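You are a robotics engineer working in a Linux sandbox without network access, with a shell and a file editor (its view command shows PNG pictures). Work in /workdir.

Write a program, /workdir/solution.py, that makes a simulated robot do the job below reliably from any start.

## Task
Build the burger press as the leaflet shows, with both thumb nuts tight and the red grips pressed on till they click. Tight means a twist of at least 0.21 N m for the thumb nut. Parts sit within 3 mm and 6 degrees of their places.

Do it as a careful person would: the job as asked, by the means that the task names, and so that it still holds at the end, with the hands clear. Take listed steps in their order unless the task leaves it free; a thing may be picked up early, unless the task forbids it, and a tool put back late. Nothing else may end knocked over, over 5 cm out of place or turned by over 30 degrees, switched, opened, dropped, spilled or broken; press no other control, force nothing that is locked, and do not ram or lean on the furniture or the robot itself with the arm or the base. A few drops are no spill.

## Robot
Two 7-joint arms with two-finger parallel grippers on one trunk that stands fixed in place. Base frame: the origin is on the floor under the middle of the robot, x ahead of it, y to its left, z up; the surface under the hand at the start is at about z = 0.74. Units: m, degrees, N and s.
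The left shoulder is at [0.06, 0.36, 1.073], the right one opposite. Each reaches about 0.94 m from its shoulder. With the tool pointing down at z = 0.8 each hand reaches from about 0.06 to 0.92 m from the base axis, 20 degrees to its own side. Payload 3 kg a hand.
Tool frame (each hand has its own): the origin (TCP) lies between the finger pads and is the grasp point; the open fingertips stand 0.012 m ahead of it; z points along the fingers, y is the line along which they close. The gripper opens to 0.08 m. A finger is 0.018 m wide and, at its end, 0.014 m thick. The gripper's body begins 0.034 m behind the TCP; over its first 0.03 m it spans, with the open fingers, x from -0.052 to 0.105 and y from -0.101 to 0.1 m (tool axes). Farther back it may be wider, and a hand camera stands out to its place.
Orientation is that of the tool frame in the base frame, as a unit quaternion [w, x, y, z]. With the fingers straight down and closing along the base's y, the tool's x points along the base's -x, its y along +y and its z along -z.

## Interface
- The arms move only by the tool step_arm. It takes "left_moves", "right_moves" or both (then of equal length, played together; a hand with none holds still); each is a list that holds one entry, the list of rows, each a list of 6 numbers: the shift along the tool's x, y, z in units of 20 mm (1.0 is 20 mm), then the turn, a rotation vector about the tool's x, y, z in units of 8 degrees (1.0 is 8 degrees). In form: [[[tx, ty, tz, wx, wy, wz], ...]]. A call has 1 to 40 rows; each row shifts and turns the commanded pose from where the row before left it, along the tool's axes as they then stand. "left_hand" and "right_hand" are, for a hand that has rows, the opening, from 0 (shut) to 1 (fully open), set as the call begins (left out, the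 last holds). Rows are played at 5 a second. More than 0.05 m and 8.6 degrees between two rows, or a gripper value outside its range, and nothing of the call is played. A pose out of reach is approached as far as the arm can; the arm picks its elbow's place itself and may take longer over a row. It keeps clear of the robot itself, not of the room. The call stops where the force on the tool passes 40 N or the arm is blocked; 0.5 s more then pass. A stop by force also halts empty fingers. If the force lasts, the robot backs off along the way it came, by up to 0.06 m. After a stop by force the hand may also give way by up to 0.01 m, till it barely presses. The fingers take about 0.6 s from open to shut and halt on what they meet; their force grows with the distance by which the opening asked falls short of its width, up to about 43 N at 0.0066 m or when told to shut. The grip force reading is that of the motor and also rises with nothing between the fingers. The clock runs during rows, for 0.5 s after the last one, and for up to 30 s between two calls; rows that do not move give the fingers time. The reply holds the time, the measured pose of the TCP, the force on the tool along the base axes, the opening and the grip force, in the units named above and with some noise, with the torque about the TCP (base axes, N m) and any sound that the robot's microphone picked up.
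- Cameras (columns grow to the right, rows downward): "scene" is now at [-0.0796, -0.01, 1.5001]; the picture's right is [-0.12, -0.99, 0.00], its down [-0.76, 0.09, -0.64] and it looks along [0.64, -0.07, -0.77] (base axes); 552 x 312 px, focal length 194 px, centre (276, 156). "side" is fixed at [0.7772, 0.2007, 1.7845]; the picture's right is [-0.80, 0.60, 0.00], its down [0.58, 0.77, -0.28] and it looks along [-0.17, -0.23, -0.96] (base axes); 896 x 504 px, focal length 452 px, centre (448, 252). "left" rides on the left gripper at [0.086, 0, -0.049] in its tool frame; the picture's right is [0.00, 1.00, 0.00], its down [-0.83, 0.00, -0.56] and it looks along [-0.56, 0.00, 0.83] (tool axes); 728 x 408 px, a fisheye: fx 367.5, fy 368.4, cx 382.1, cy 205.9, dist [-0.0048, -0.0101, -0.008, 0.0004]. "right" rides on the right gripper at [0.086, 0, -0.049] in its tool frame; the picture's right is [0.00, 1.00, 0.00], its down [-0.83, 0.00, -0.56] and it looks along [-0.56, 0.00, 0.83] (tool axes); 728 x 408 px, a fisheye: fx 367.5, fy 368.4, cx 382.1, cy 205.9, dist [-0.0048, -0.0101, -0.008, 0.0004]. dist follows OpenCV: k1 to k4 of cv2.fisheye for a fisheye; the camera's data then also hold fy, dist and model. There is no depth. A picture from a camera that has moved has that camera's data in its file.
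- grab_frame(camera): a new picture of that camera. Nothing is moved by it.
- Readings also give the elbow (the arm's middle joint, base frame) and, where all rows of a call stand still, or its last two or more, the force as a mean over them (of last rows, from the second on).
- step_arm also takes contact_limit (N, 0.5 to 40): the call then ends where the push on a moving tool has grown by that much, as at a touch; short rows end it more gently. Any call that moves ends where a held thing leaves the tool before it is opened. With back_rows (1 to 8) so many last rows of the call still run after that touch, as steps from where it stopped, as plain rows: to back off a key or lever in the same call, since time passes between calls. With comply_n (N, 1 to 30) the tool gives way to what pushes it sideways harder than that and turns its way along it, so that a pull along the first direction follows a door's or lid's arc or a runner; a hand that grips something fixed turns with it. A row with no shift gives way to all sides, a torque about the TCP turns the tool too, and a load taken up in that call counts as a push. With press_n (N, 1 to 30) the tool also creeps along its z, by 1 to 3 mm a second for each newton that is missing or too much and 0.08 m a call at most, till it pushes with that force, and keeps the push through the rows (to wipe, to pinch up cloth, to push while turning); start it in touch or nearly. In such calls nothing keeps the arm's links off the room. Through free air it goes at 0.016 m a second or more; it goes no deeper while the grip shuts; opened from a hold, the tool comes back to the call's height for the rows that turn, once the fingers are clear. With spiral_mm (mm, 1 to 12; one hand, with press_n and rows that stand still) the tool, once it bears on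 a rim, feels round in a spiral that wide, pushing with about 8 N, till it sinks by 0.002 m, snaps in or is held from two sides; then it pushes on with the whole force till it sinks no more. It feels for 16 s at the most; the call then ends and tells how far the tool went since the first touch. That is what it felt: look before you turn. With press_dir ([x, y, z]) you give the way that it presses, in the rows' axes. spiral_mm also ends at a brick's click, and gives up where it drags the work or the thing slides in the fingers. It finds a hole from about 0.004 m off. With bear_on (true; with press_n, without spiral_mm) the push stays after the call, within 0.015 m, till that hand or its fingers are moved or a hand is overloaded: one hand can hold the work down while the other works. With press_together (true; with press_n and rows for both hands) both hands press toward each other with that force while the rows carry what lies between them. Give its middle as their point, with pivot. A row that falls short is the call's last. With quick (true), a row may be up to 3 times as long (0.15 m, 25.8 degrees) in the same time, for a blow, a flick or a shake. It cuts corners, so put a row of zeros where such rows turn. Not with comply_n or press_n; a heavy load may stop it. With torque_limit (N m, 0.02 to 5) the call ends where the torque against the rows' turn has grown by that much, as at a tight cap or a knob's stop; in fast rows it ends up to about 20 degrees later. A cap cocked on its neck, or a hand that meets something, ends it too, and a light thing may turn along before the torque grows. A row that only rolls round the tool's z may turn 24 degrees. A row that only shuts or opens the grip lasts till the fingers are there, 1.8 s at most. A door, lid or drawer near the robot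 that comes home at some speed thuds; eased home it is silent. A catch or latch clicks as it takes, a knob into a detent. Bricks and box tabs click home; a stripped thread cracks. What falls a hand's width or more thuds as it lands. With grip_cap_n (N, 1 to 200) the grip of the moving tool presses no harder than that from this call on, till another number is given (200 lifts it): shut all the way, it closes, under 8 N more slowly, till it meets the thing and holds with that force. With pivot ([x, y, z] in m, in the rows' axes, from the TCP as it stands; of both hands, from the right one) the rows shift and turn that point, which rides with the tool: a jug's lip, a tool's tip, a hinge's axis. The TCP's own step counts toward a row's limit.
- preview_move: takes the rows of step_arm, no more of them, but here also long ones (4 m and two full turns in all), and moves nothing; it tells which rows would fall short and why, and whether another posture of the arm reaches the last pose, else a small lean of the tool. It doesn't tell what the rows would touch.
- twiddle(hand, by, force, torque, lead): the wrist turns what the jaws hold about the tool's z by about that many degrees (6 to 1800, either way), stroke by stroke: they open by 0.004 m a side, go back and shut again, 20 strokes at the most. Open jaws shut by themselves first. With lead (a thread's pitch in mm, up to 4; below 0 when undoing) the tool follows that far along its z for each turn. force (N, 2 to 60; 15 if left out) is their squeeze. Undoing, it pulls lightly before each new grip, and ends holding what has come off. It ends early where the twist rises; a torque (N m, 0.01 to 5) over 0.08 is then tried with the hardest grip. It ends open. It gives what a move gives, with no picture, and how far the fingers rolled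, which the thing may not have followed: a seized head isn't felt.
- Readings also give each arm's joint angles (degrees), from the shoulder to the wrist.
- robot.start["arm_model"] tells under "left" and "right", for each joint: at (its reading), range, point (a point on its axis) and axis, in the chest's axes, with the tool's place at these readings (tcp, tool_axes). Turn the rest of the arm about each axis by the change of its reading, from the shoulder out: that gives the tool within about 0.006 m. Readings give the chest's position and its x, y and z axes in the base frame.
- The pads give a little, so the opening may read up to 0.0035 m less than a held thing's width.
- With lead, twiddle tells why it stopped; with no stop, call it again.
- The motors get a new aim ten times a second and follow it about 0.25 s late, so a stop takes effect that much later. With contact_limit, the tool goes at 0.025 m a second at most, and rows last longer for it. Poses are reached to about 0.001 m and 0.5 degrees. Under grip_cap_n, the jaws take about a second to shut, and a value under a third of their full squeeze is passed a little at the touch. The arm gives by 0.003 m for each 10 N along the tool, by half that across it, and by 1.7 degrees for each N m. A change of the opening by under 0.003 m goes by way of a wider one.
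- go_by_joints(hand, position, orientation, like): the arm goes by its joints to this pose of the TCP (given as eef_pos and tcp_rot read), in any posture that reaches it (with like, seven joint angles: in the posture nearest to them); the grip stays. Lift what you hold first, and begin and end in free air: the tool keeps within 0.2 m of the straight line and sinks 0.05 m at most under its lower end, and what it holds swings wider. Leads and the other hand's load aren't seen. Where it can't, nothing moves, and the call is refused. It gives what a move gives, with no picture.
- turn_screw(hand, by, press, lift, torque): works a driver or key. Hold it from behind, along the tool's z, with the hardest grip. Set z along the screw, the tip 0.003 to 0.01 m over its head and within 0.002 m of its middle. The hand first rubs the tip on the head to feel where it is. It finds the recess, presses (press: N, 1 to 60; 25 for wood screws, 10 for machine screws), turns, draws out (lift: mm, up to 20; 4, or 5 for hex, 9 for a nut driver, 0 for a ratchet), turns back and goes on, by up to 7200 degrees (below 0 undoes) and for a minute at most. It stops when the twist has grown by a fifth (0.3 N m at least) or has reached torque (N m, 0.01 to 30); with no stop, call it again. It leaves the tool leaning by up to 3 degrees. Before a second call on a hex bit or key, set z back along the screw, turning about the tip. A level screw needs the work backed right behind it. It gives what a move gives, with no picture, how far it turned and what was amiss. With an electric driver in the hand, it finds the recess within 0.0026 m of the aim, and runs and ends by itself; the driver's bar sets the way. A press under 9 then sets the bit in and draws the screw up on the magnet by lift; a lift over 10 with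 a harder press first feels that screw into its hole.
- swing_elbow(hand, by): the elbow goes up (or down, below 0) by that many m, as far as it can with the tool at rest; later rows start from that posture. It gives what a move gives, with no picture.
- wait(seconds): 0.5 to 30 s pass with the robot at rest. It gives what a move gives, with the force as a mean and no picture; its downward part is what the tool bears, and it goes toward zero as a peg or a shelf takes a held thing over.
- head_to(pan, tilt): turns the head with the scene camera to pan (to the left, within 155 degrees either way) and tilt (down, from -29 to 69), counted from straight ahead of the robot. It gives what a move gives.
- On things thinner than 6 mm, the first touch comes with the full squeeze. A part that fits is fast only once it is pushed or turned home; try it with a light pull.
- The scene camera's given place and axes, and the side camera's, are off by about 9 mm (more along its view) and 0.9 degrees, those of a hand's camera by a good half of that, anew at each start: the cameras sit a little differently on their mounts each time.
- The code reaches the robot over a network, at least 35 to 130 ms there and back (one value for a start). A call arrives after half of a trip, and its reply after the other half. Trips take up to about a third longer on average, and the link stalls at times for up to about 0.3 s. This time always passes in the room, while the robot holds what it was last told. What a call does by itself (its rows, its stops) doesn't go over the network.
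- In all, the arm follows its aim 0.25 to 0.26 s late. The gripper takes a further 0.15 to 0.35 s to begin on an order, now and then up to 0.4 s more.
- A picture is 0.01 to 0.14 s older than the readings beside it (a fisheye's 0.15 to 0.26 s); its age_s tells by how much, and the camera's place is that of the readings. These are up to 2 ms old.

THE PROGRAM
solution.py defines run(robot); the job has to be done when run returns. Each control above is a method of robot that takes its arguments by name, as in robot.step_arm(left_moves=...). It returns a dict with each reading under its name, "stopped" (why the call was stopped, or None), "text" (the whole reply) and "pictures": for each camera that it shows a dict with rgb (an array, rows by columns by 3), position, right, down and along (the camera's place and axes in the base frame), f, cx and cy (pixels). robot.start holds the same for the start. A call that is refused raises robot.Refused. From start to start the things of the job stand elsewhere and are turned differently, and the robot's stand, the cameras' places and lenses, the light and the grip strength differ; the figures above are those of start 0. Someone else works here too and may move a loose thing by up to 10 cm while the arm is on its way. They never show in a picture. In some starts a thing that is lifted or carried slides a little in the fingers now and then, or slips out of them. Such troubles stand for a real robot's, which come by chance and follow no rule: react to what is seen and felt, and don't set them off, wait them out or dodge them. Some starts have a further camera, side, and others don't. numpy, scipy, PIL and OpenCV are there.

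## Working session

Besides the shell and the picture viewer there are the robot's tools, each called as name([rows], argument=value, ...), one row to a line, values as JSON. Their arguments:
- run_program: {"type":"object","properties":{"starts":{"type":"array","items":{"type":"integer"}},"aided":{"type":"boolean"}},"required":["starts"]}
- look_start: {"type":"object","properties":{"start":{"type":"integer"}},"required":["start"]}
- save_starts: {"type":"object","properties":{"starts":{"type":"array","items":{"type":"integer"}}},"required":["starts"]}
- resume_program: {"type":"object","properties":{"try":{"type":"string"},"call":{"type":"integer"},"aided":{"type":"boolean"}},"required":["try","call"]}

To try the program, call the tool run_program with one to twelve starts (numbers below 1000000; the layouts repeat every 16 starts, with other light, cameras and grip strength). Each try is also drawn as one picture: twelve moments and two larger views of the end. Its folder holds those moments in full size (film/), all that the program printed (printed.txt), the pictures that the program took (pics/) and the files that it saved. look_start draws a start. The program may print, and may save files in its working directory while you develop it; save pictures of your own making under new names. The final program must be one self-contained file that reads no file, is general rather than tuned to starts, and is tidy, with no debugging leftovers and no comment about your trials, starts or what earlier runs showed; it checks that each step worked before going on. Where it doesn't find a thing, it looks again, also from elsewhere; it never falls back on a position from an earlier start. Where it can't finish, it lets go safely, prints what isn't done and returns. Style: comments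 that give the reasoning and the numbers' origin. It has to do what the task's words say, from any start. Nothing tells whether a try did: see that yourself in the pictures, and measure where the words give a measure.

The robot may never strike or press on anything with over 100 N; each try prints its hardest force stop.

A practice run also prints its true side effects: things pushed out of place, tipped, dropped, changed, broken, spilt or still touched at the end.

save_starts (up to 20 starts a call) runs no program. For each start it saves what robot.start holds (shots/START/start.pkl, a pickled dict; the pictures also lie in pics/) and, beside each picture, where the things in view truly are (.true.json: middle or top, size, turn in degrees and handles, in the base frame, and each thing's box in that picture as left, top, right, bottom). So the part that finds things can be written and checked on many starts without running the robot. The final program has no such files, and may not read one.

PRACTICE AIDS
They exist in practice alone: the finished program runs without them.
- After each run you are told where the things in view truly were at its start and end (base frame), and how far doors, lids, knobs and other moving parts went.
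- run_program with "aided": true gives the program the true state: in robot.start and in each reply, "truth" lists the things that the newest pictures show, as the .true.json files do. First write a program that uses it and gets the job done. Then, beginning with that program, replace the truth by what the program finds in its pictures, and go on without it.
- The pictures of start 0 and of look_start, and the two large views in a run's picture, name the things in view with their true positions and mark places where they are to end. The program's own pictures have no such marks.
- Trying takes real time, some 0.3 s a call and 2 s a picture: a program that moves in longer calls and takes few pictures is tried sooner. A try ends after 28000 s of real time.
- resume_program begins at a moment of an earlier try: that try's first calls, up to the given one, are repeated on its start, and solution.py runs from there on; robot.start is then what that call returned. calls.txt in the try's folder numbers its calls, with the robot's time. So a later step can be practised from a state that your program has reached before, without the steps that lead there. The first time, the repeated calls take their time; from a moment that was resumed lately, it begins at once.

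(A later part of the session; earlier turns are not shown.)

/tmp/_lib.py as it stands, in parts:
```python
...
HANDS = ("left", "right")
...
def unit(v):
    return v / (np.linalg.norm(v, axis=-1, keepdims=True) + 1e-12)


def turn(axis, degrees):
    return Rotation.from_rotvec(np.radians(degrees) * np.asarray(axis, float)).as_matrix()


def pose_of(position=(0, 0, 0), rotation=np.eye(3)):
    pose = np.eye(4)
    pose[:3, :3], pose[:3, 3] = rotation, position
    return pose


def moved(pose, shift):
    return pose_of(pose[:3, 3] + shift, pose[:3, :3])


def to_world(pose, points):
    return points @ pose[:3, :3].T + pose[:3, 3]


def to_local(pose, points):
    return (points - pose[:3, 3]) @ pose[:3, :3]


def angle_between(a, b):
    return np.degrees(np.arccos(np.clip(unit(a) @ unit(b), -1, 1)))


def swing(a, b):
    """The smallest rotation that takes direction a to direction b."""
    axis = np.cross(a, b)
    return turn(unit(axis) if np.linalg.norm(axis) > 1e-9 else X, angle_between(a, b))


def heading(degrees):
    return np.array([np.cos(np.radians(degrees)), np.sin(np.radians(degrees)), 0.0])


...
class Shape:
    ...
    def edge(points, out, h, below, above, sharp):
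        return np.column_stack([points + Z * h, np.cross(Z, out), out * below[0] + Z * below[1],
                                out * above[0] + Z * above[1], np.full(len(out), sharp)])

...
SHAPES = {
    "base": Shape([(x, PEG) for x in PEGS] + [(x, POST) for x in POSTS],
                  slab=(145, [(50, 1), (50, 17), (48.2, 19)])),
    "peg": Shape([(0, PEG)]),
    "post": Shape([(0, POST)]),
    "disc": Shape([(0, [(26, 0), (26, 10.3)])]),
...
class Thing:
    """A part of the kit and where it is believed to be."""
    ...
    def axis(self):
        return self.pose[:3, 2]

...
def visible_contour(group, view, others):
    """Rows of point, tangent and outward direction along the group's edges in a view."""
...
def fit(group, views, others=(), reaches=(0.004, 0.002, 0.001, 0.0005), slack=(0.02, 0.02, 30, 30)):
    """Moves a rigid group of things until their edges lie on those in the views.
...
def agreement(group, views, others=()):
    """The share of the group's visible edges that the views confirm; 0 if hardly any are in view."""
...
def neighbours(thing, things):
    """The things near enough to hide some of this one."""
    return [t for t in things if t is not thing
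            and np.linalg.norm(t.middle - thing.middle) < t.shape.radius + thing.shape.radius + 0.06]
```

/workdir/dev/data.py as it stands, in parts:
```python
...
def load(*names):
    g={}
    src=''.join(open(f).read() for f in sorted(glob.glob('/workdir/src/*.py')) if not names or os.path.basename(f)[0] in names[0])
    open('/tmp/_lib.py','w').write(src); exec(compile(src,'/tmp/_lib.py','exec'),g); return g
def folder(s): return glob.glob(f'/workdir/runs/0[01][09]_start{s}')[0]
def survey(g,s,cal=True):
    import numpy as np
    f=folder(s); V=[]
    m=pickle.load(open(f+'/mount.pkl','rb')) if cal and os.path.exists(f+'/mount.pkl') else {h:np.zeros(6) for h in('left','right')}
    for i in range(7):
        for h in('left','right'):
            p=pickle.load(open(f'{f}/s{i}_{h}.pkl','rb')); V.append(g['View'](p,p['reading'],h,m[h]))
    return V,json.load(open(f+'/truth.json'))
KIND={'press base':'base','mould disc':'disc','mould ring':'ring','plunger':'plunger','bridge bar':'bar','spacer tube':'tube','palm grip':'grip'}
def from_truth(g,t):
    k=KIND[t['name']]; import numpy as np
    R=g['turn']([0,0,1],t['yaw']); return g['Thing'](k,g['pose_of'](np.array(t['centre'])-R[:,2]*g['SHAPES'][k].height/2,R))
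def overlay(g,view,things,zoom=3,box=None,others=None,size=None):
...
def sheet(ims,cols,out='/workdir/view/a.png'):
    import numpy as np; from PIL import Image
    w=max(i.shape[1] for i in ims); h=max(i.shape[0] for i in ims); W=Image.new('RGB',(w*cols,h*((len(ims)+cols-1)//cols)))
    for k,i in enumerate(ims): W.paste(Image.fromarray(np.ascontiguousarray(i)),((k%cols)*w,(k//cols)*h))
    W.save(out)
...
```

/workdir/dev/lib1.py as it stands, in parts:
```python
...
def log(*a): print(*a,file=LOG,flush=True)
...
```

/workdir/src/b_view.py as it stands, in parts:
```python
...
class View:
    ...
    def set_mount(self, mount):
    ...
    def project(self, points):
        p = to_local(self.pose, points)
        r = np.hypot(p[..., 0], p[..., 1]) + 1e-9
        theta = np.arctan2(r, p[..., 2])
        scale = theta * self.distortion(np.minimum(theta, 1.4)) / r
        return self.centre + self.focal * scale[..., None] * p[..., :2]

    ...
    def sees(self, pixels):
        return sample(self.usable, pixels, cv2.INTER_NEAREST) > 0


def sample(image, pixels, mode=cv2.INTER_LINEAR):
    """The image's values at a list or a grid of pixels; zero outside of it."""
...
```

View /workdir/view/a.png

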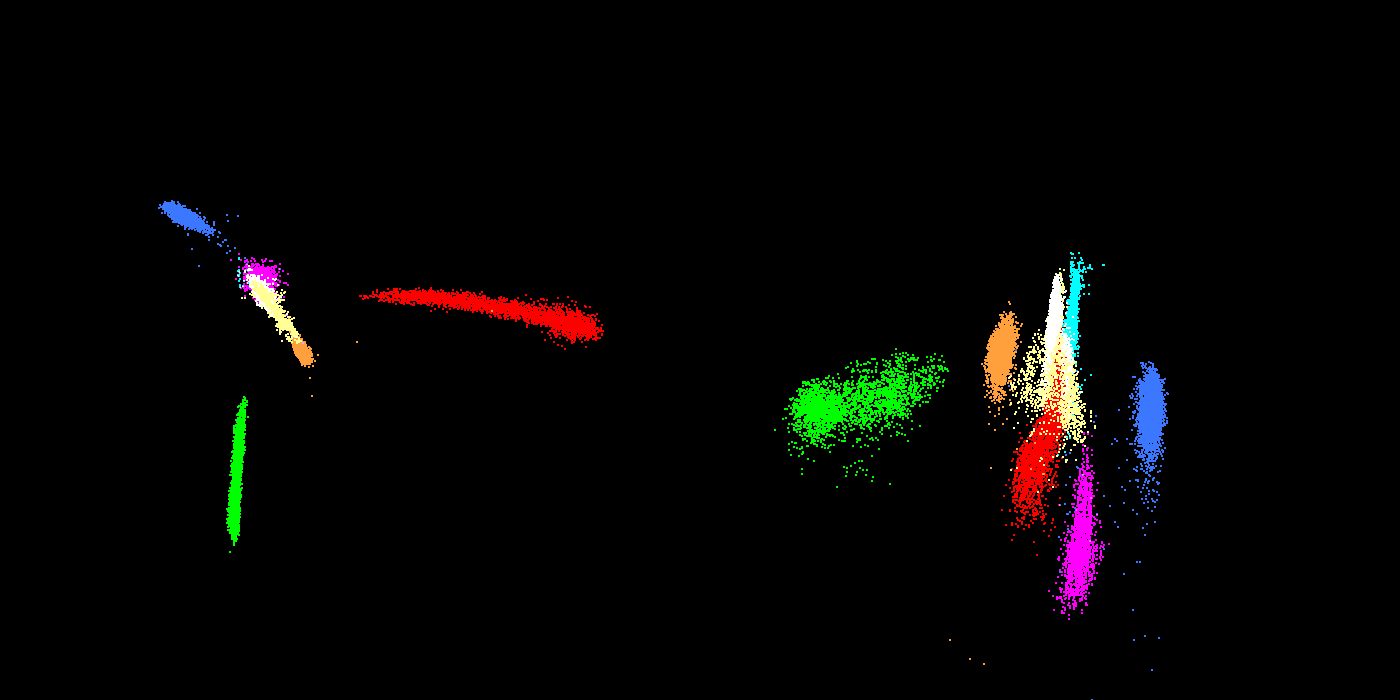

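```bash
cd /workdir
cat > src/d_table.py <<'E'
# ---------------------------------------------------------------- colours, mat and clutter

TABLE_Z, MAT_Z = 0.74, 0.75     # the table as the task gives it; the mat on it is 10 mm thick
OTHER, WOOD, MAT, GREEN, RED, PALE, DARK = range(7)
CELL = 0.003                    # of the maps, which cover all that the arms can reach
GRID = np.stack(np.meshgrid(np.arange(0.30, 1.08, CELL), np.arange(-0.85, 0.65, CELL), indexing="ij"), -1)


def tones(rgb):
    """Redness, blueness and brightness as logarithms, so that a colour cast only shifts them."""
    c = np.log(rgb.astype(np.float32) + 6)
    return np.stack([c[..., 0] - c[..., 1], c[..., 2] - c[..., 1], c.mean(-1)], -1)


def wood_tone(views):
    """The table's tone in one camera's views: the reference for all other colours."""
    seen = []
    for view in views:
        pixels = view.project(grid_at(TABLE_Z)[10:200:5, 80:420:5])
        seen.append(tones(sample(view.rgb, pixels)[view.sees(pixels)]))
    seen = np.vstack(seen)
    return np.median(seen[(seen[:, 0] > 0.03) & (seen[:, 0] < 0.35) & (seen[:, 1] < -0.15)], axis=0)


def classify(view, wood):
    """Gives each pixel a colour class; the bounds lie midway between the materials' tones."""
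    red, blue, light = np.moveaxis(tones(view.rgb) - wood, -1, 0)
    grey = (abs(red + 0.55 * blue) < 0.1) & (blue > 0.09) & (blue < 0.39)
    tests = {WOOD: (abs(red - 0.015) < 0.065) & (abs(blue + 0.02) < 0.09),
             MAT: (abs(red + 0.4) < 0.11) & (abs(blue - 0.52) < 0.11),
             GREEN: (red < -0.14) & (blue < -0.1),
             RED: (red > 0.22) & (blue > -0.02),
             PALE: grey & (light >= -0.7),
             DARK: grey & (light < -0.7)}
    view.classes = np.select(list(tests.values()), list(tests), OTHER).astype(np.uint8)


def grid_at(z):
    return np.dstack([GRID, np.full(GRID.shape[:2], z)])


def overlay_views(views, points, measure):
    """The mean of measure(view, pixels) over the views that show each point; near views count most."""
    total, weights = 0, 1e-3
    for view in views:
        pixels = view.project(points)
        weight = (view.sees(pixels) * (0.3 / np.linalg.norm(points - view.eye, axis=-1)) ** 3)[..., None]
        total, weights = total + weight * measure(view, pixels), weights + weight
    return (total / (weights + 0.02)).astype(np.float32)


def class_shares(views, points):
    """For each point and colour class, the share of the views in which it has that colour."""
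    return overlay_views(views, points, lambda view, pixels:
                         sample(view.classes, pixels, cv2.INTER_NEAREST)[..., None] == np.arange(7))


def cell_of(points):
    index = np.round((points[..., :2] - GRID[0, 0]) / CELL).astype(int)
    return tuple(np.moveaxis(np.clip(index, 0, np.array(GRID.shape[:2]) - 1), -1, 0))


def round_kernel(radius):
    size = 2 * int(round(radius / CELL)) + 1
    return cv2.getStructuringElement(cv2.MORPH_ELLIPSE, (size, size))


class Table:
    """The mat's outline, and the bins, leaflet and walls that the hands have to keep off."""

    def __init__(self, views):
        blue = (class_shares(views, grid_at(MAT_Z))[..., MAT] > 0.5).astype(np.uint8)
        labels, _ = ndimage.label(cv2.morphologyEx(blue, cv2.MORPH_OPEN, round_kernel(0.006)))
        sizes = np.bincount(labels.ravel())[1:]
        points = GRID[np.isin(labels, 1 + np.flatnonzero(sizes > 0.15 * sizes.max()))]
        middle, size, angle = cv2.minAreaRect(points.astype(np.float32))
        self.mat, self.mat_half = pose_of([*middle, 0], turn(Z, angle)), np.array(size) / 2
        self.clutter = np.zeros((0, 3))

    def off_mat(self, points):
        """How far points lie outside the mat's edge; negative on the mat."""
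        return (abs(to_local(self.mat, points)[..., :2]) - self.mat_half).max(-1)

    def level(self, points):
        return np.where(self.off_mat(points) < 0, MAT_Z, TABLE_Z)

    def rest(self, kind, middle, rotation):
        """A thing turned this way, with its middle over that point, let down until it touches."""
        shape = SHAPES[kind]
        pose = pose_of(middle - rotation[:, 2] * shape.height / 2, rotation)
        corners = to_world(pose, shape.corners)
        return Thing(kind, moved(pose, Z * (self.level(corners) - corners[:, 2]).max()))

    def sees_ground(self, view, points):
        """Whether the view's lines of sight through these points end on bare table or mat."""
        pixels = view.project(points)
        ground = view.eye + (points - view.eye) * ((view.eye[2] - MAT_Z) / (view.eye[2] - points[..., 2:]))
        colour, outside = sample(view.classes, pixels, cv2.INTER_NEAREST), self.off_mat(ground)
        bare = (colour == WOOD) & (outside > -0.01) | (colour == MAT) & (outside < 0.005)
        return bare & view.sees(pixels) & (points[..., 2] < view.eye[2])

    def map_clutter(self, views, things):
        """Clutter stands where no view shows the ground, as high as no line of sight passes it."""
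        covered = sum(self.sees_ground(view, grid_at(MAT_Z)).astype(int) for view in views) < 1
        covered &= (self.off_mat(grid_at(0)) > 0) & (GRID[..., 0] > 0.38)
        covered = covered.astype(np.uint8)
        for thing in things:
            rows, columns = cell_of(to_world(thing.pose, thing.shape.corners))
            cv2.fillConvexPoly(covered, cv2.convexHull(np.column_stack([columns, rows]).astype(np.int32)), 0)
        covered = cv2.morphologyEx(covered, cv2.MORPH_OPEN, round_kernel(0.018))
        # Only a band along the clutter's border matters; it takes in rims that overhang the foot.
        band = cv2.dilate(covered, round_kernel(0.015)) > cv2.erode(covered, round_kernel(0.09))
        columns = GRID[::3, ::3][band[::3, ::3]]
        heights = np.arange(0.76, 1.02, 0.01)
        points = np.dstack([np.repeat(columns[:, None], len(heights), 1), np.tile(heights, (len(columns), 1))])
        solid = sum(self.sees_ground(view, points).astype(int) for view in views) < 1
        self.clutter = points[solid]


E
sed -i "s#m=pickle.load(open(f+'/mount.pkl','rb')) if cal and#m=pickle.load(open(f+'/mount2.pkl','rb')) if cal and#" dev/data.py
cd dev; cat > t9.py <<'E'
from data import *
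globals().update(load()); g=globals(); np.set_printoptions(suppress=True,linewidth=200)
COL=np.array([(255,0,255),(200,150,80),(50,90,200),(0,255,0),(255,0,0),(255,255,255),(0,0,0)])
ims=[]
for s in map(int,sys.argv[1:]):
    V,T=survey(g,s); m,th=pickle.load(open(folder(s)+'/fit.pkl','rb')); things=[Thing(*a) for a in th]
    t0=time.time()
    for h in HANDS:
        w=wood_tone([v for v in V if v.hand==h])
        for v in V:
            if v.hand==h: classify(v,w)
    t1=time.time(); tb=Table(V); t2=time.time(); tb.map_clutter(V,things); t3=time.time()
    print(s,np.round([t1-t0,t2-t1,t3-t2],1),np.round(tb.mat[:2,3],4),np.round(tb.mat_half*2,4),np.round(tb.mat[:2,0],3),len(tb.clutter))
    im=(class_shares(V,grid_at(.76))@COL).astype(np.uint8); ims.append(im[::-1,::-1])
    H=np.zeros(GRID.shape[:2]); np.maximum.at(H,cell_of(tb.clutter),tb.clutter[:,2]-.74); H=cv2.dilate(H,np.ones((3,3)))
    im=overlay_views(V,grid_at(.75),lambda v,p:sample(v.rgb,p)).astype(np.uint8); c=cv2.applyColorMap(np.uint8(H/.28*255),cv2.COLORMAP_JET)[...,::-1]; im[H>0]=(c[H>0]*.7+im[H>0]*.3); im[abs(tb.off_mat(grid_at(0)))<.0015]=(255,255,0); ims.append(im[::-1,::-1])
sheet(ims,4)
E
python3 t9.py 16 17 19 20 23 24 25 28
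```

```text
16 [0.1 0.2 0.4] [ 0.648  -0.0775] [0.795 0.294] [0. 1.] 108521
17 [0.1 0.2 0.4] [ 0.651  -0.1705] [0.795 0.294] [0. 1.] 113744
19 [0.1 0.1 0.4] [ 0.7035 -0.1675] [0.297 0.795] [1. 0.] 100235
20 [0.1 0.1 0.4] [ 0.702  -0.1705] [0.795 0.294] [0. 1.] 98107
23 [0.2 0.2 0.4] [ 0.702  -0.1195] [0.795 0.294] [0. 1.] 85378
24 [0.2 0.2 0.5] [ 0.651  -0.2665] [0.795 0.3  ] [0. 1.] 110097
25 [0.2 0.2 0.5] [0.6497 0.0283] [0.301  0.7982] [1.    0.006] 108711
28 [0.2 0.2 0.4] [ 0.753 -0.07 ] [0.294 0.798] [1. 0.] 88165
```

View /workdir/view/a.png

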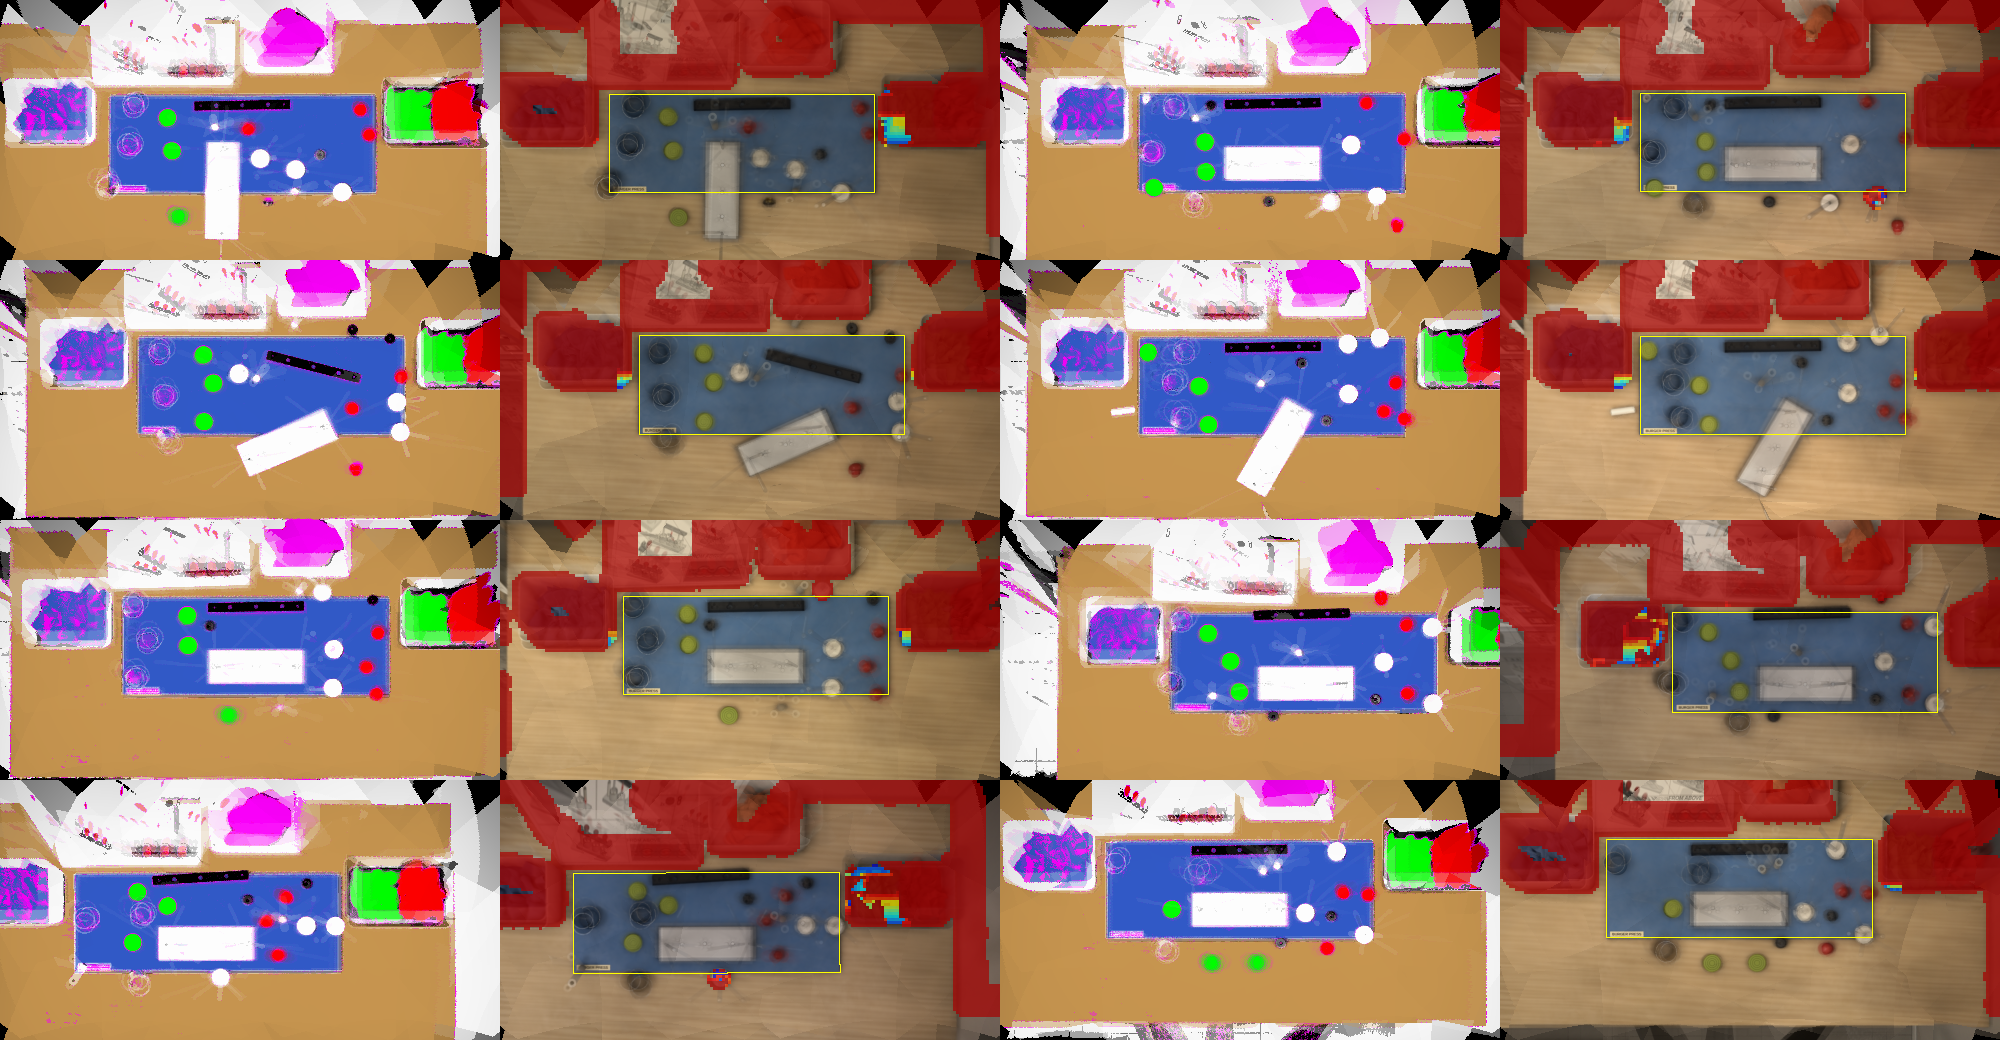

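```bash
cd /workdir/dev; cat > t10.py <<'E'
from data import *
globals().update(load()); g=globals(); np.set_printoptions(suppress=True,linewidth=200)
ims=[]
for s in map(int,sys.argv[1:]):
    V,T=survey(g,s); t0=time.time()
    W={h:wood_tone([v for v in V if v.hand==h]) for h in HANDS}
    zs=np.arange(.74,.95,.007); C=[]; 
    for z in zs:
        P=grid_at(z)[::2,::2]; n=0; s1=0; s2=0
        for v in V:
            u=v.project(P); ok=(v.sees(u)&(np.linalg.norm(P-v.eye,axis=-1)<.6)).astype(np.float32)[...,None]; c=(tones(sample(v.rgb,u))-W[v.hand]).astype(np.float32)*[1,1,.5]
            n=n+ok; s1=s1+ok*c; s2=s2+ok*c*c
        var=((s2-s1*s1/np.maximum(n,1))/np.maximum(n-1,1)).sum(-1); n=n[...,0]
        c=np.where(n>=3,np.minimum(np.sqrt(np.maximum(var,0)),.25),.2); C.append(cv2.blur(c.astype(np.float32),(5,5)))
    C=np.array(C); H=zs[C.argmin(0)]-.74; H=ndimage.median_filter(H,5); print(time.time()-t0)
    im=overlay_views(V,grid_at(.80),lambda v,p:sample(v.rgb,p)).astype(np.uint8); ims.append(im[::-1,::-1])
    c=cv2.applyColorMap(np.uint8(H/.21*255),cv2.COLORMAP_JET)[...,::-1]; ims.append(cv2.resize(c,None,fx=2,fy=2,interpolation=0)[::-1,::-1])
sheet(ims,4)
E
python3 t10.py 16 17 19 20 23 24 25 28
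```

```text
1.9995272159576416
1.6697964668273926
1.928684949874878
2.0264317989349365
2.015249490737915
2.0243916511535645
1.829756736755371
1.9136950969696045
```

View /workdir/view/a.png

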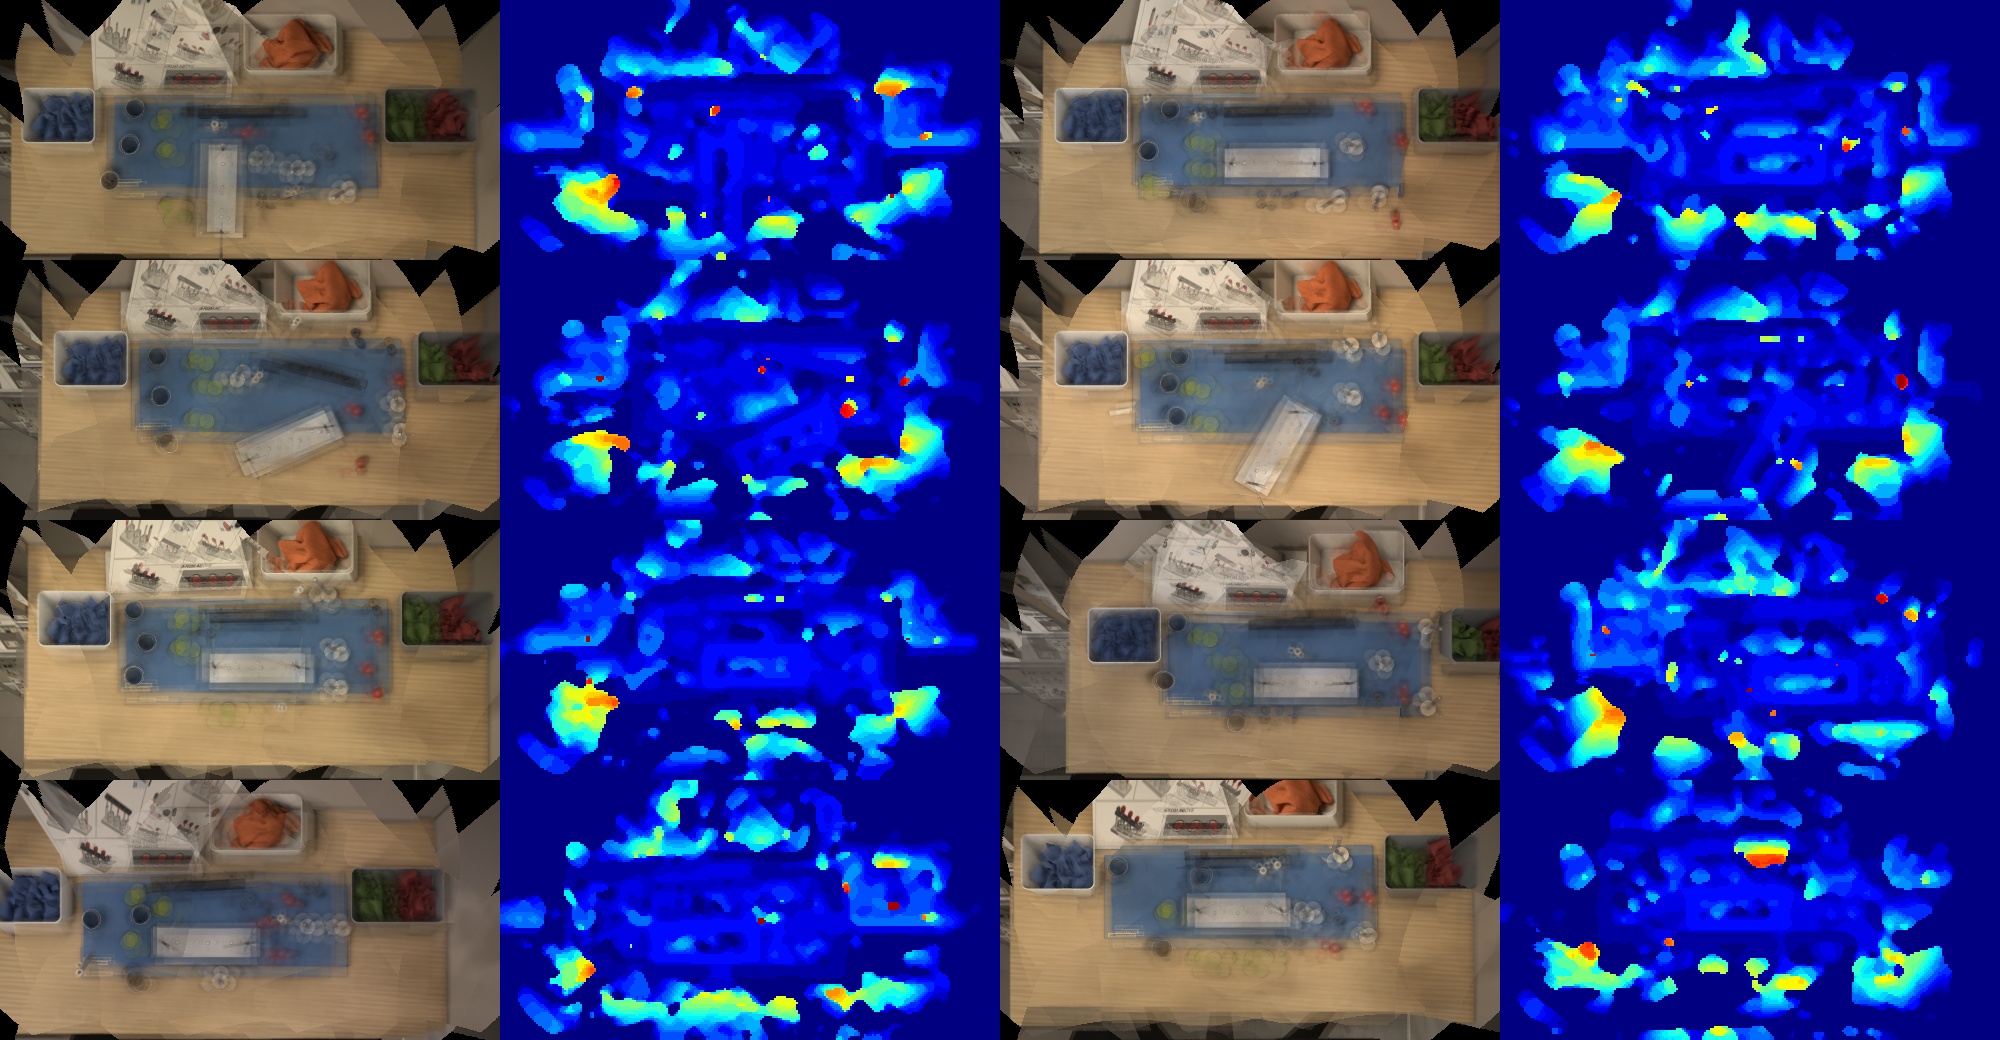

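```bash
cd /workdir; python3 - <<'E'
s=open('src/d_table.py').read()
a=s.index('    def sees_ground(')
s=s[:a]+'''    def map_clutter(self, views, things):
        """Clutter stands wherever no view shows the bare table and no part of the kit is."""
        ground = grid_at(TABLE_Z + 0.005)
        bare = sum((sample(view.classes, pixels, cv2.INTER_NEAREST) == WOOD) & view.sees(pixels)
                   for view in views for pixels in [view.project(ground)]) > 0
        covered = (~bare & (self.off_mat(ground) > CELL) & (GRID[..., 0] > 0.38)).astype(np.uint8)
        for thing in things:
            rows, columns = cell_of(to_world(thing.pose, thing.shape.corners))
            cv2.fillConvexPoly(covered, cv2.convexHull(np.column_stack([columns, rows]).astype(np.int32)), 0)
        self.depth = ndimage.distance_transform_edt(
            cv2.morphologyEx(covered, cv2.MORPH_OPEN, round_kernel(0.021))) * CELL
        # One profile covers both kinds of clutter: the bins' walls are 0.07 m high, and the
        # leaflet leans back at about 55 degrees.
        top = np.dstack([GRID, TABLE_Z + np.maximum(0.07, 1.45 * self.depth)])
        border = top[(self.depth > 0) & (self.depth < 1.2 * CELL)][::2]
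        inside = top[::4, ::4][((self.depth > 0) & (self.depth < 0.2))[::4, ::4]]
        self.clutter = np.vstack([inside] + [border - Z * drop for drop in np.arange(0, 0.06, 0.012)])


'''
s=s.replace("        self.clutter = np.zeros((0, 3))\n","        self.clutter, self.depth = np.zeros((0, 3)), np.zeros(GRID.shape[:2])\n")
open('src/d_table.py','w').write(s)
E
cat > src/e_find.py <<'E'
# ---------------------------------------------------------------- finding the parts

KIT = {"base": 1, "bar": 1, "disc": 3, "grip": 3, "plunger": 3, "tube": 2, "nut": 2, "ring": 3}
# The rings mirror whatever is around them, so they have no colour and are told by their edges.
COLOUR = {"base": PALE, "bar": DARK, "disc": GREEN, "grip": RED, "plunger": PALE, "tube": PALE, "nut": DARK}
# The tilts at which a part can come to rest, apart from upright or astride the mat's edge.
FALLEN = {"disc": (90,), "grip": (73, 139), "plunger": (104,), "tube": (90,), "nut": (40, 90, 180), "ring": (90,)}
ENDS_ALIKE = ("ring", "tube", "bar")
CREDIBLE = 0.4                  # a true fit scores 0.5 to 0.8, a false one under 0.3


def colour_match(thing, views, others):
    """How well the thing's outline parts its own colour from what lies around it (0 to 1)."""
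    scores = [np.zeros(4)]
    for view in views:
        contour = visible_contour([thing], view, others)
        contour = contour[np.abs(contour[:, 6:]).sum(1) > 0]
        if len(contour) > 5:
            across = unit(np.cross(contour[:, 3:6], contour[:, :3] - view.eye))
            out = across * np.sign((across * contour[:, 6:]).sum(1))[:, None]
            inner, outer = (sample(view.classes, view.project(contour[:, :3] + out * d), cv2.INTER_NEAREST)
                            == COLOUR[thing.kind] for d in (-0.0028, 0.004))
            scores.append(inner & ~outer)
    return float(np.concatenate(scores).mean())


def credibility(thing, views, others):
    edges = agreement([thing], views, others)
    return np.sqrt(edges * colour_match(thing, views, others)) if thing.kind in COLOUR else edges


def best_views(point, views, count=7):
    showing = [v for v in views if v.sees(v.project(point[None]))[0]]
    return sorted(showing, key=lambda v: np.linalg.norm(v.eye - point))[:count]


def stencil(inside, around):
    """A filter that answers where the inside is filled and the ground around it is not."""
    return (inside / inside.sum() - around / around.sum()).astype(np.float32)


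def peaks(response, count):
    top = (response == ndimage.maximum_filter(response, 9)) & (response > 0.05)
    return [tuple(cell) for cell in np.argwhere(top)[np.argsort(-response[top])[:count]]]


def rim_light(view, pixels):
    """How much a pixel stands out as a thin line, as a ring's rim does."""
    grey = np.log(cv2.cvtColor(view.rgb, cv2.COLOR_RGB2GRAY).astype(np.float32) + 20)
    ridge = np.abs(grey - cv2.GaussianBlur(grey, (0, 0), 2))
    return sample(cv2.GaussianBlur(np.minimum(ridge / 0.1, 1), (0, 0), 1.5), pixels)[..., None]


def guesses(kind, views, table, allowed):
    """Groups of rough poses, one group for each place where the views suggest such a part."""
    if kind in ("base", "bar"):
        shares = class_shares(views, grid_at(0.762))
        filled = shares[..., COLOUR[kind]] if kind == "bar" else 1 - shares[..., [WOOD, MAT]].sum(-1)
        offsets = np.dstack(np.mgrid[-56:57, -56:57]) * CELL
        turns, responses = np.arange(0, 180, 4), []
        for angle in turns:
            outside = (abs(offsets @ turn(Z, angle)[:2, :2]) - SHAPES[kind].block[:2]).max(-1)
            responses.append(cv2.filter2D(filled, -1, stencil(outside < 0, (outside > 0.003) & (outside < 0.018))))
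        for cell in peaks(np.max(responses, 0) * allowed, 3):
            flat = turn(Z, turns[np.argmax([r[cell] for r in responses])])
            poses = [flat, flat @ turn(X, 90)] if kind == "bar" else [flat]
            yield [table.rest(kind, np.r_[GRID[cell], 0], rotation) for rotation in poses]
        return
    # Heights at which to look, with the radius of the blob there, upright and fallen.
    blobs = {"disc": [(0.757, 0.024), (0.77, 0.008)], "grip": [(0.767, 0.016)], "nut": [(0.762, 0.013)],
             "plunger": [(0.758, 0.024), (0.77, 0.009)], "tube": [(0.80, 0.008), (0.755, 0.009)],
             "ring": [(0.78, None), (0.79, None), (0.77, 0.025)]}
    radius, tried = np.hypot(*np.mgrid[-15:16, -15:16]) * CELL, []
    for z, size in blobs[kind]:
        if kind == "ring":
            filled = overlay_views(views, grid_at(z), rim_light)[..., 0]
        else:
            filled = class_shares(views, grid_at(z))[..., COLOUR[kind]]
        if size is None:
            shape = stencil(abs(radius - 0.028) < 0.003, abs(abs(radius - 0.028) - 0.011) < 0.004)
        else:
            shape = stencil(radius < size, abs(radius - size - 0.012) < 0.005)
        response = cv2.GaussianBlur(cv2.filter2D(filled, -1, shape), (0, 0), 3 if kind == "tube" else 1)
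        for cell in peaks(response * allowed, KIT[kind] + 2):
            point = np.r_[GRID[cell], 0]
            if all(np.linalg.norm(point - p) > 0.008 for p in tried):
                tried.append(point)
                yield resting_poses(kind, point, table)


def resting_poses(kind, point, table):
    """All the ways in which such a part might stand or lie at this point."""
    rotations = [np.eye(3)]
    if -0.005 < table.off_mat(point) < 0.03:
        local = to_local(table.mat, point)
        side = np.argmax(abs(local[:2]) - table.mat_half)
        rotations.append(turn(np.cross(Z, table.mat[:3, side] * np.sign(local[side])), 16))
    for tilt in FALLEN[kind]:
        arc = 1 if tilt == 180 else 180 if kind in ENDS_ALIKE else 360
        rotations += [turn(heading(angle), tilt) for angle in np.arange(0, arc, arc // 8 + 1)]
    if kind != "plunger":
        return [table.rest(kind, point, rotation) for rotation in rotations]
    # What shows of a plunger is its foot, 0.04 m from its middle.
    return [table.rest(kind, point + 0.04 * rotation[:, 2], rotation) for rotation in rotations]


def overlap(a, b):
    """Whether two things would be in the same place."""
    if b.shape.block is not None:
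        a, b = b, a
    if a.shape.block is not None:
        return bool((abs(to_local(a.pose, b.middle) - Z * 0.01) < a.shape.block + [0, 0, 0.004]).all())
    return np.linalg.norm((a.middle - b.middle)[:2]) < 0.65 * (a.shape.radius + b.shape.radius)


def rests(thing, table):
    """Whether a fitted thing touches the table or the mat, rather than floats or is sunk."""
    corners = to_world(thing.pose, thing.shape.corners)
    return TABLE_Z - 0.005 < corners[:, 2].min() and (corners[:, 2] - table.level(corners)).min() < 0.005


def settle(thing, views, others, table):
    """Makes use of what is known of a resting thing: standing on one level, it is upright on it."""
    if thing.kind in ENDS_ALIKE and thing.axis[2] < 0:
        thing.pose = thing.pose @ pose_of(Z * thing.shape.height, turn(X, 180))
    if angle_between(thing.axis, Z) < (0.6 if thing.shape.block is not None else 6):
        level = min((TABLE_Z, MAT_Z), key=lambda z: abs(z - thing.pose[2, 3]))
        if abs(level - thing.pose[2, 3]) < 0.003:
            thing.pose = pose_of([*thing.middle[:2], level], swing(thing.axis, Z) @ thing.pose[:3, :3])
            fit([thing], views, others, (0.001, 0.0005), (0.02, 1e-5, 0.01, 10))


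def find(kind, count, views, table, known, near=None):
    """Up to count parts of a kind that aren't among the known things, the most credible first."""
    allowed = table.depth < 0.012
    if near is not None:
        allowed = allowed & (np.linalg.norm(GRID - near[:2], axis=-1) < 0.16)
    for thing in known:
        rows, columns = cell_of(to_world(thing.pose, thing.shape.corners))
        hull = cv2.convexHull(np.column_stack([columns, rows]).astype(np.int32))
        allowed = cv2.fillConvexPoly(allowed.astype(np.uint8), hull, 0) > 0
    scored = []
    for group in guesses(kind, views, table, allowed):
        close, others = best_views(group[0].middle, views), neighbours(group[0], known)
        for thing in group:
            fit([thing], close[:4], reaches=(0.006, 0.0025))
        group.sort(key=lambda thing: -credibility(thing, close[:4], ()))
        for thing in group[:3]:
            fit([thing], close, others)
            if rests(thing, table) and not any(overlap(thing, other) for other in known):
                scored.append((credibility(thing, close, others), thing, close, others))
    found = []
    for score, thing, close, others in sorted(scored, key=lambda entry: -entry[0]):
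        if score > CREDIBLE and len(found) < count and not any(overlap(thing, other) for other in found):
            settle(thing, close, others, table)
            thing.score = score
            found.append(thing)
    return found


E
cat > dev/t11.py <<'E'
from data import *
globals().update(load()); g=globals(); np.set_printoptions(suppress=True,linewidth=200)
g['CREDIBLE']=0.1
import types
for s in map(int,sys.argv[1:]):
    V,T=survey(g,s); t0=time.time(); m=pickle.load(open(folder(s)+'/mount.pkl','rb'))
    for v in V: v.set_mount(m[v.hand])
    for h in HANDS:
        w=wood_tone([v for v in V if v.hand==h])
        for v in V:
            if v.hand==h: classify(v,w)
    tb=Table(V); known=[]; o=''
    for k,n in KIT.items():
        if k=='disc': tb.map_clutter(V,known)
        f=find.__call__(k,n+1,V,tb,known); known+=f[:n]; o+=f' {k}'
        for i,t in enumerate(f):
            tr=[x for x in T if KIND[x['name']]==k]; e=min(tr,key=lambda x:np.linalg.norm(t.middle-x['centre'])) if tr else None
            tl=angle_between(t.axis,Z); bad=e and (np.linalg.norm(t.middle-e['centre'])>.003 or min(abs(tl-e['tilt']),abs(180-tl-e['tilt']))>4)
            o+=(f' ({t.score:.2f})' if i>=n else f' {t.score:.2f}'+(f'/{tl:.0f}' if tl>.1 else '')+(f"!{np.round((t.middle-e['centre'])*1e3)}t{e['tilt']}" if bad else '')).replace('0.','.')
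        if len(f)<n: o+=' MISSING'
    print(s,f'{time.time()-t0:.0f}s',o,flush=True); pickle.dump([(t.kind,t.pose) for t in known],open(folder(s)+'/found.pkl','wb'))
E
sed -i 's/^globals().update(load()); g=globals()/g=load(); globals().update(g)/' dev/t11.py; cd dev; export OMP_NUM_THREADS=1 OPENBLAS_NUM_THREADS=1; (python3 t11.py 16 17 18 19 20 21 22 23 > /tmp/o1 & python3 t11.py 24 25 26 27 28 29 30 31 >/tmp/o2; wait; cat /tmp/o1 /tmp/o2)
```

```text
16 15s  base .56/1 (.19) bar .60/1 disc .85 .84 .75 (.11) grip .85 .85 .83 (.27) plunger .69 .65 .64 (.29) tube .83 .75 (.21) nut .54 .29/95 (.23) ring .74 .69 .66 (.35)
17 12s  base .56 (.25) bar .62/1 disc .89 .83 .83 (.12) grip .86 .84 .60/77![-1. -.  .]t73 (.29) plunger .72/15 .67 .65 (.28) tube .83 .68 (.28) nut .68 .61 (.18) ring .73 .65 .60 (.53)
18 11s  base .56 (.14) bar .73/1 (.14) disc .87 .87 .77/15 (.26) grip .79 .75 .71 plunger .66 .63 .62 (.25) tube .82 .46/89![7. . 1.]t90 (.37) nut .56 .55 (.32) ring .67 .65 .62 (.42)
19 12s  base .55/3 (.23) bar .64/2 disc .90 .87 .85 (.19) grip .89 .81 .56/76![-.  1. -.]t72 (.18) plunger .67 .66 .65 (.23) tube .84 .28/10![-11. 59.  -7.]t0 (.21) nut .68 .65 ring .76 .68 .61/14 (.33)
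20 12s  base .51/2 bar .75/2 disc .88 .83 .83 (.19) grip .88 .87 .80 (.29) plunger .67 .65 .62 (.30) tube .84 .43/85![  2. -15.   1.]t90 (.36) nut .58 .54 (.29) ring .72 .68 .62 (.38)
21 12s  base .57 (.23) bar .67 disc .89 .87 .75 (.17) grip .87 .86 .80 (.22) plunger .71/16 .67 .66 (.31) tube .82 .68 (.23) nut .61 .55 (.27) ring .72 .71 .65 (.29)
22 15s  base .56 bar .57/1 disc .84 .81/13 .70 grip .85 .76/13![-. -1. -1.]t0 .74 (.17) plunger .63/20 .63 .61 (.27) tube .81 .72 (.23) nut .64 .58 (.25) ring .68 .64 .56/11 (.35)
23 16s  base .58 bar .76/1 (.27) disc .90 .89 .77 grip .89 .86 .86 (.29) plunger .69 .66/17 .64 (.31) tube .65 .57 (.27) nut .65 .64 (.28) ring .75 .70 .70 (.34)
24 14s  base .57 (.27) bar .71 (.12) disc .89 .88 .84 grip .85 .82 .67/138 plunger .69 .64 .62 (.30) tube .84 .79 (.29) nut .64/12 .60 (.22) ring .66/15 .61 .60 (.33)
25 14s  base .55 (.22) bar .66 (.16) disc .84 .82 .78 (.16) grip .86 .81 .80 (.23) plunger .69/14 .67 .62 (.28) tube .81 .71 (.28) nut .64 .59 (.23) ring .69 .66 .58 (.32)
26 11s  base .57 (.15) bar .65/1 disc .86 .84 .81/22 (.17) grip .86 .85 .78 (.24) plunger .70/14 .67 .62 (.25) tube .63 .18/25![-553.    4.    2.]t0 (.18) nut .62 .49/38 (.16) ring .74 .66 .64 (.24)
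27 12s  base .53/3 bar .66/1 (.50) disc .88 .87 .81 (.19) grip .87 .84 .75 (.27) plunger .68/16 .66 .61 (.32) tube .76 .59 nut .67 .51 (.41) ring .67 .62 .56 (.28)
28 13s  base .55 (.28) bar .57 (.29) disc .86 .77 .76 (.22) grip .87 .84 .80 (.27) plunger .69 .65 .60 (.29) tube .82 .79 (.35) nut .64 .27/122 (.17) ring .69 .65 .61 (.29)
29 13s  base .56 (.22) bar .60 (.27) disc .87 .79 .77 (.11) grip .84 .83 .82 (.20) plunger .68/16 .66 .63 (.28) tube .83 .81 (.11) nut .65 .62 (.24) ring .69 .66 .63 (.46)
30 17s  base .52 bar .64 (.26) disc .89 .88 .80/14 (.21) grip .87 .79 .77 (.21) plunger .66 .65 .63/15 (.26) tube .85 .74 (.28) nut .61/14 .56 (.25) ring .68 .66 .63 (.35)
31 19s  base .55 bar .58/1 disc .83 .83 .80 (.20) grip .87 .84 .81 (.23) plunger .69/13 .66 .62 (.29) tube .80 .65 (.21) nut .57/43 .56/46 (.21) ring .64 .62 .55 (.24)
```

```bash
cd /workdir/dev; cat > t12.py <<'E'
from data import *
g=load(); globals().update(g); np.set_printoptions(suppress=True,linewidth=200)
ims=[]
for a in sys.argv[1:]:
    s,k,i=a.split(':'); V,T=survey(g,int(s)); F=[Thing(*x) for x in pickle.load(open(folder(int(s))+'/found.pkl','rb'))]
    t=[t for t in F if t.kind==k][int(i)] if i.isdigit() else from_truth(g,[x for x in T if KIND[x['name']]==k][int(i[1:])])
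    print(a,np.round(t.middle,3),np.round(t.axis,2))
    vs=best_views(t.middle,V,7); ims+=[overlay(g,v,[t],size=230) for v in vs]+[np.zeros((230,230,3),np.uint8)]*(7-len(vs))
sheet(ims,7)
E
python3 t12.py 16:nut:1 28:nut:1 31:nut:0 26:nut:1 19:tube:t1 26:tube:t0 22:grip:1
```

```text
16:nut:1 [ 0.813 -0.658  0.752] [-1.   -0.   -0.09]
28:nut:1 [0.291 0.519 0.758] [ 0.62 -0.58 -0.53]
31:nut:0 [ 0.494 -0.24   0.752] [-0.68  0.01  0.73]
26:nut:1 [0.302 0.593 0.757] [-0.62  0.    0.78]
19:tube:t1 [ 0.887 -0.237  0.775] [0. 0. 1.]
26:tube:t0 [ 0.88  -0.214  0.775] [0. 0. 1.]
22:grip:1 [ 0.486 -0.519  0.755] [0.14 0.18 0.97]
```

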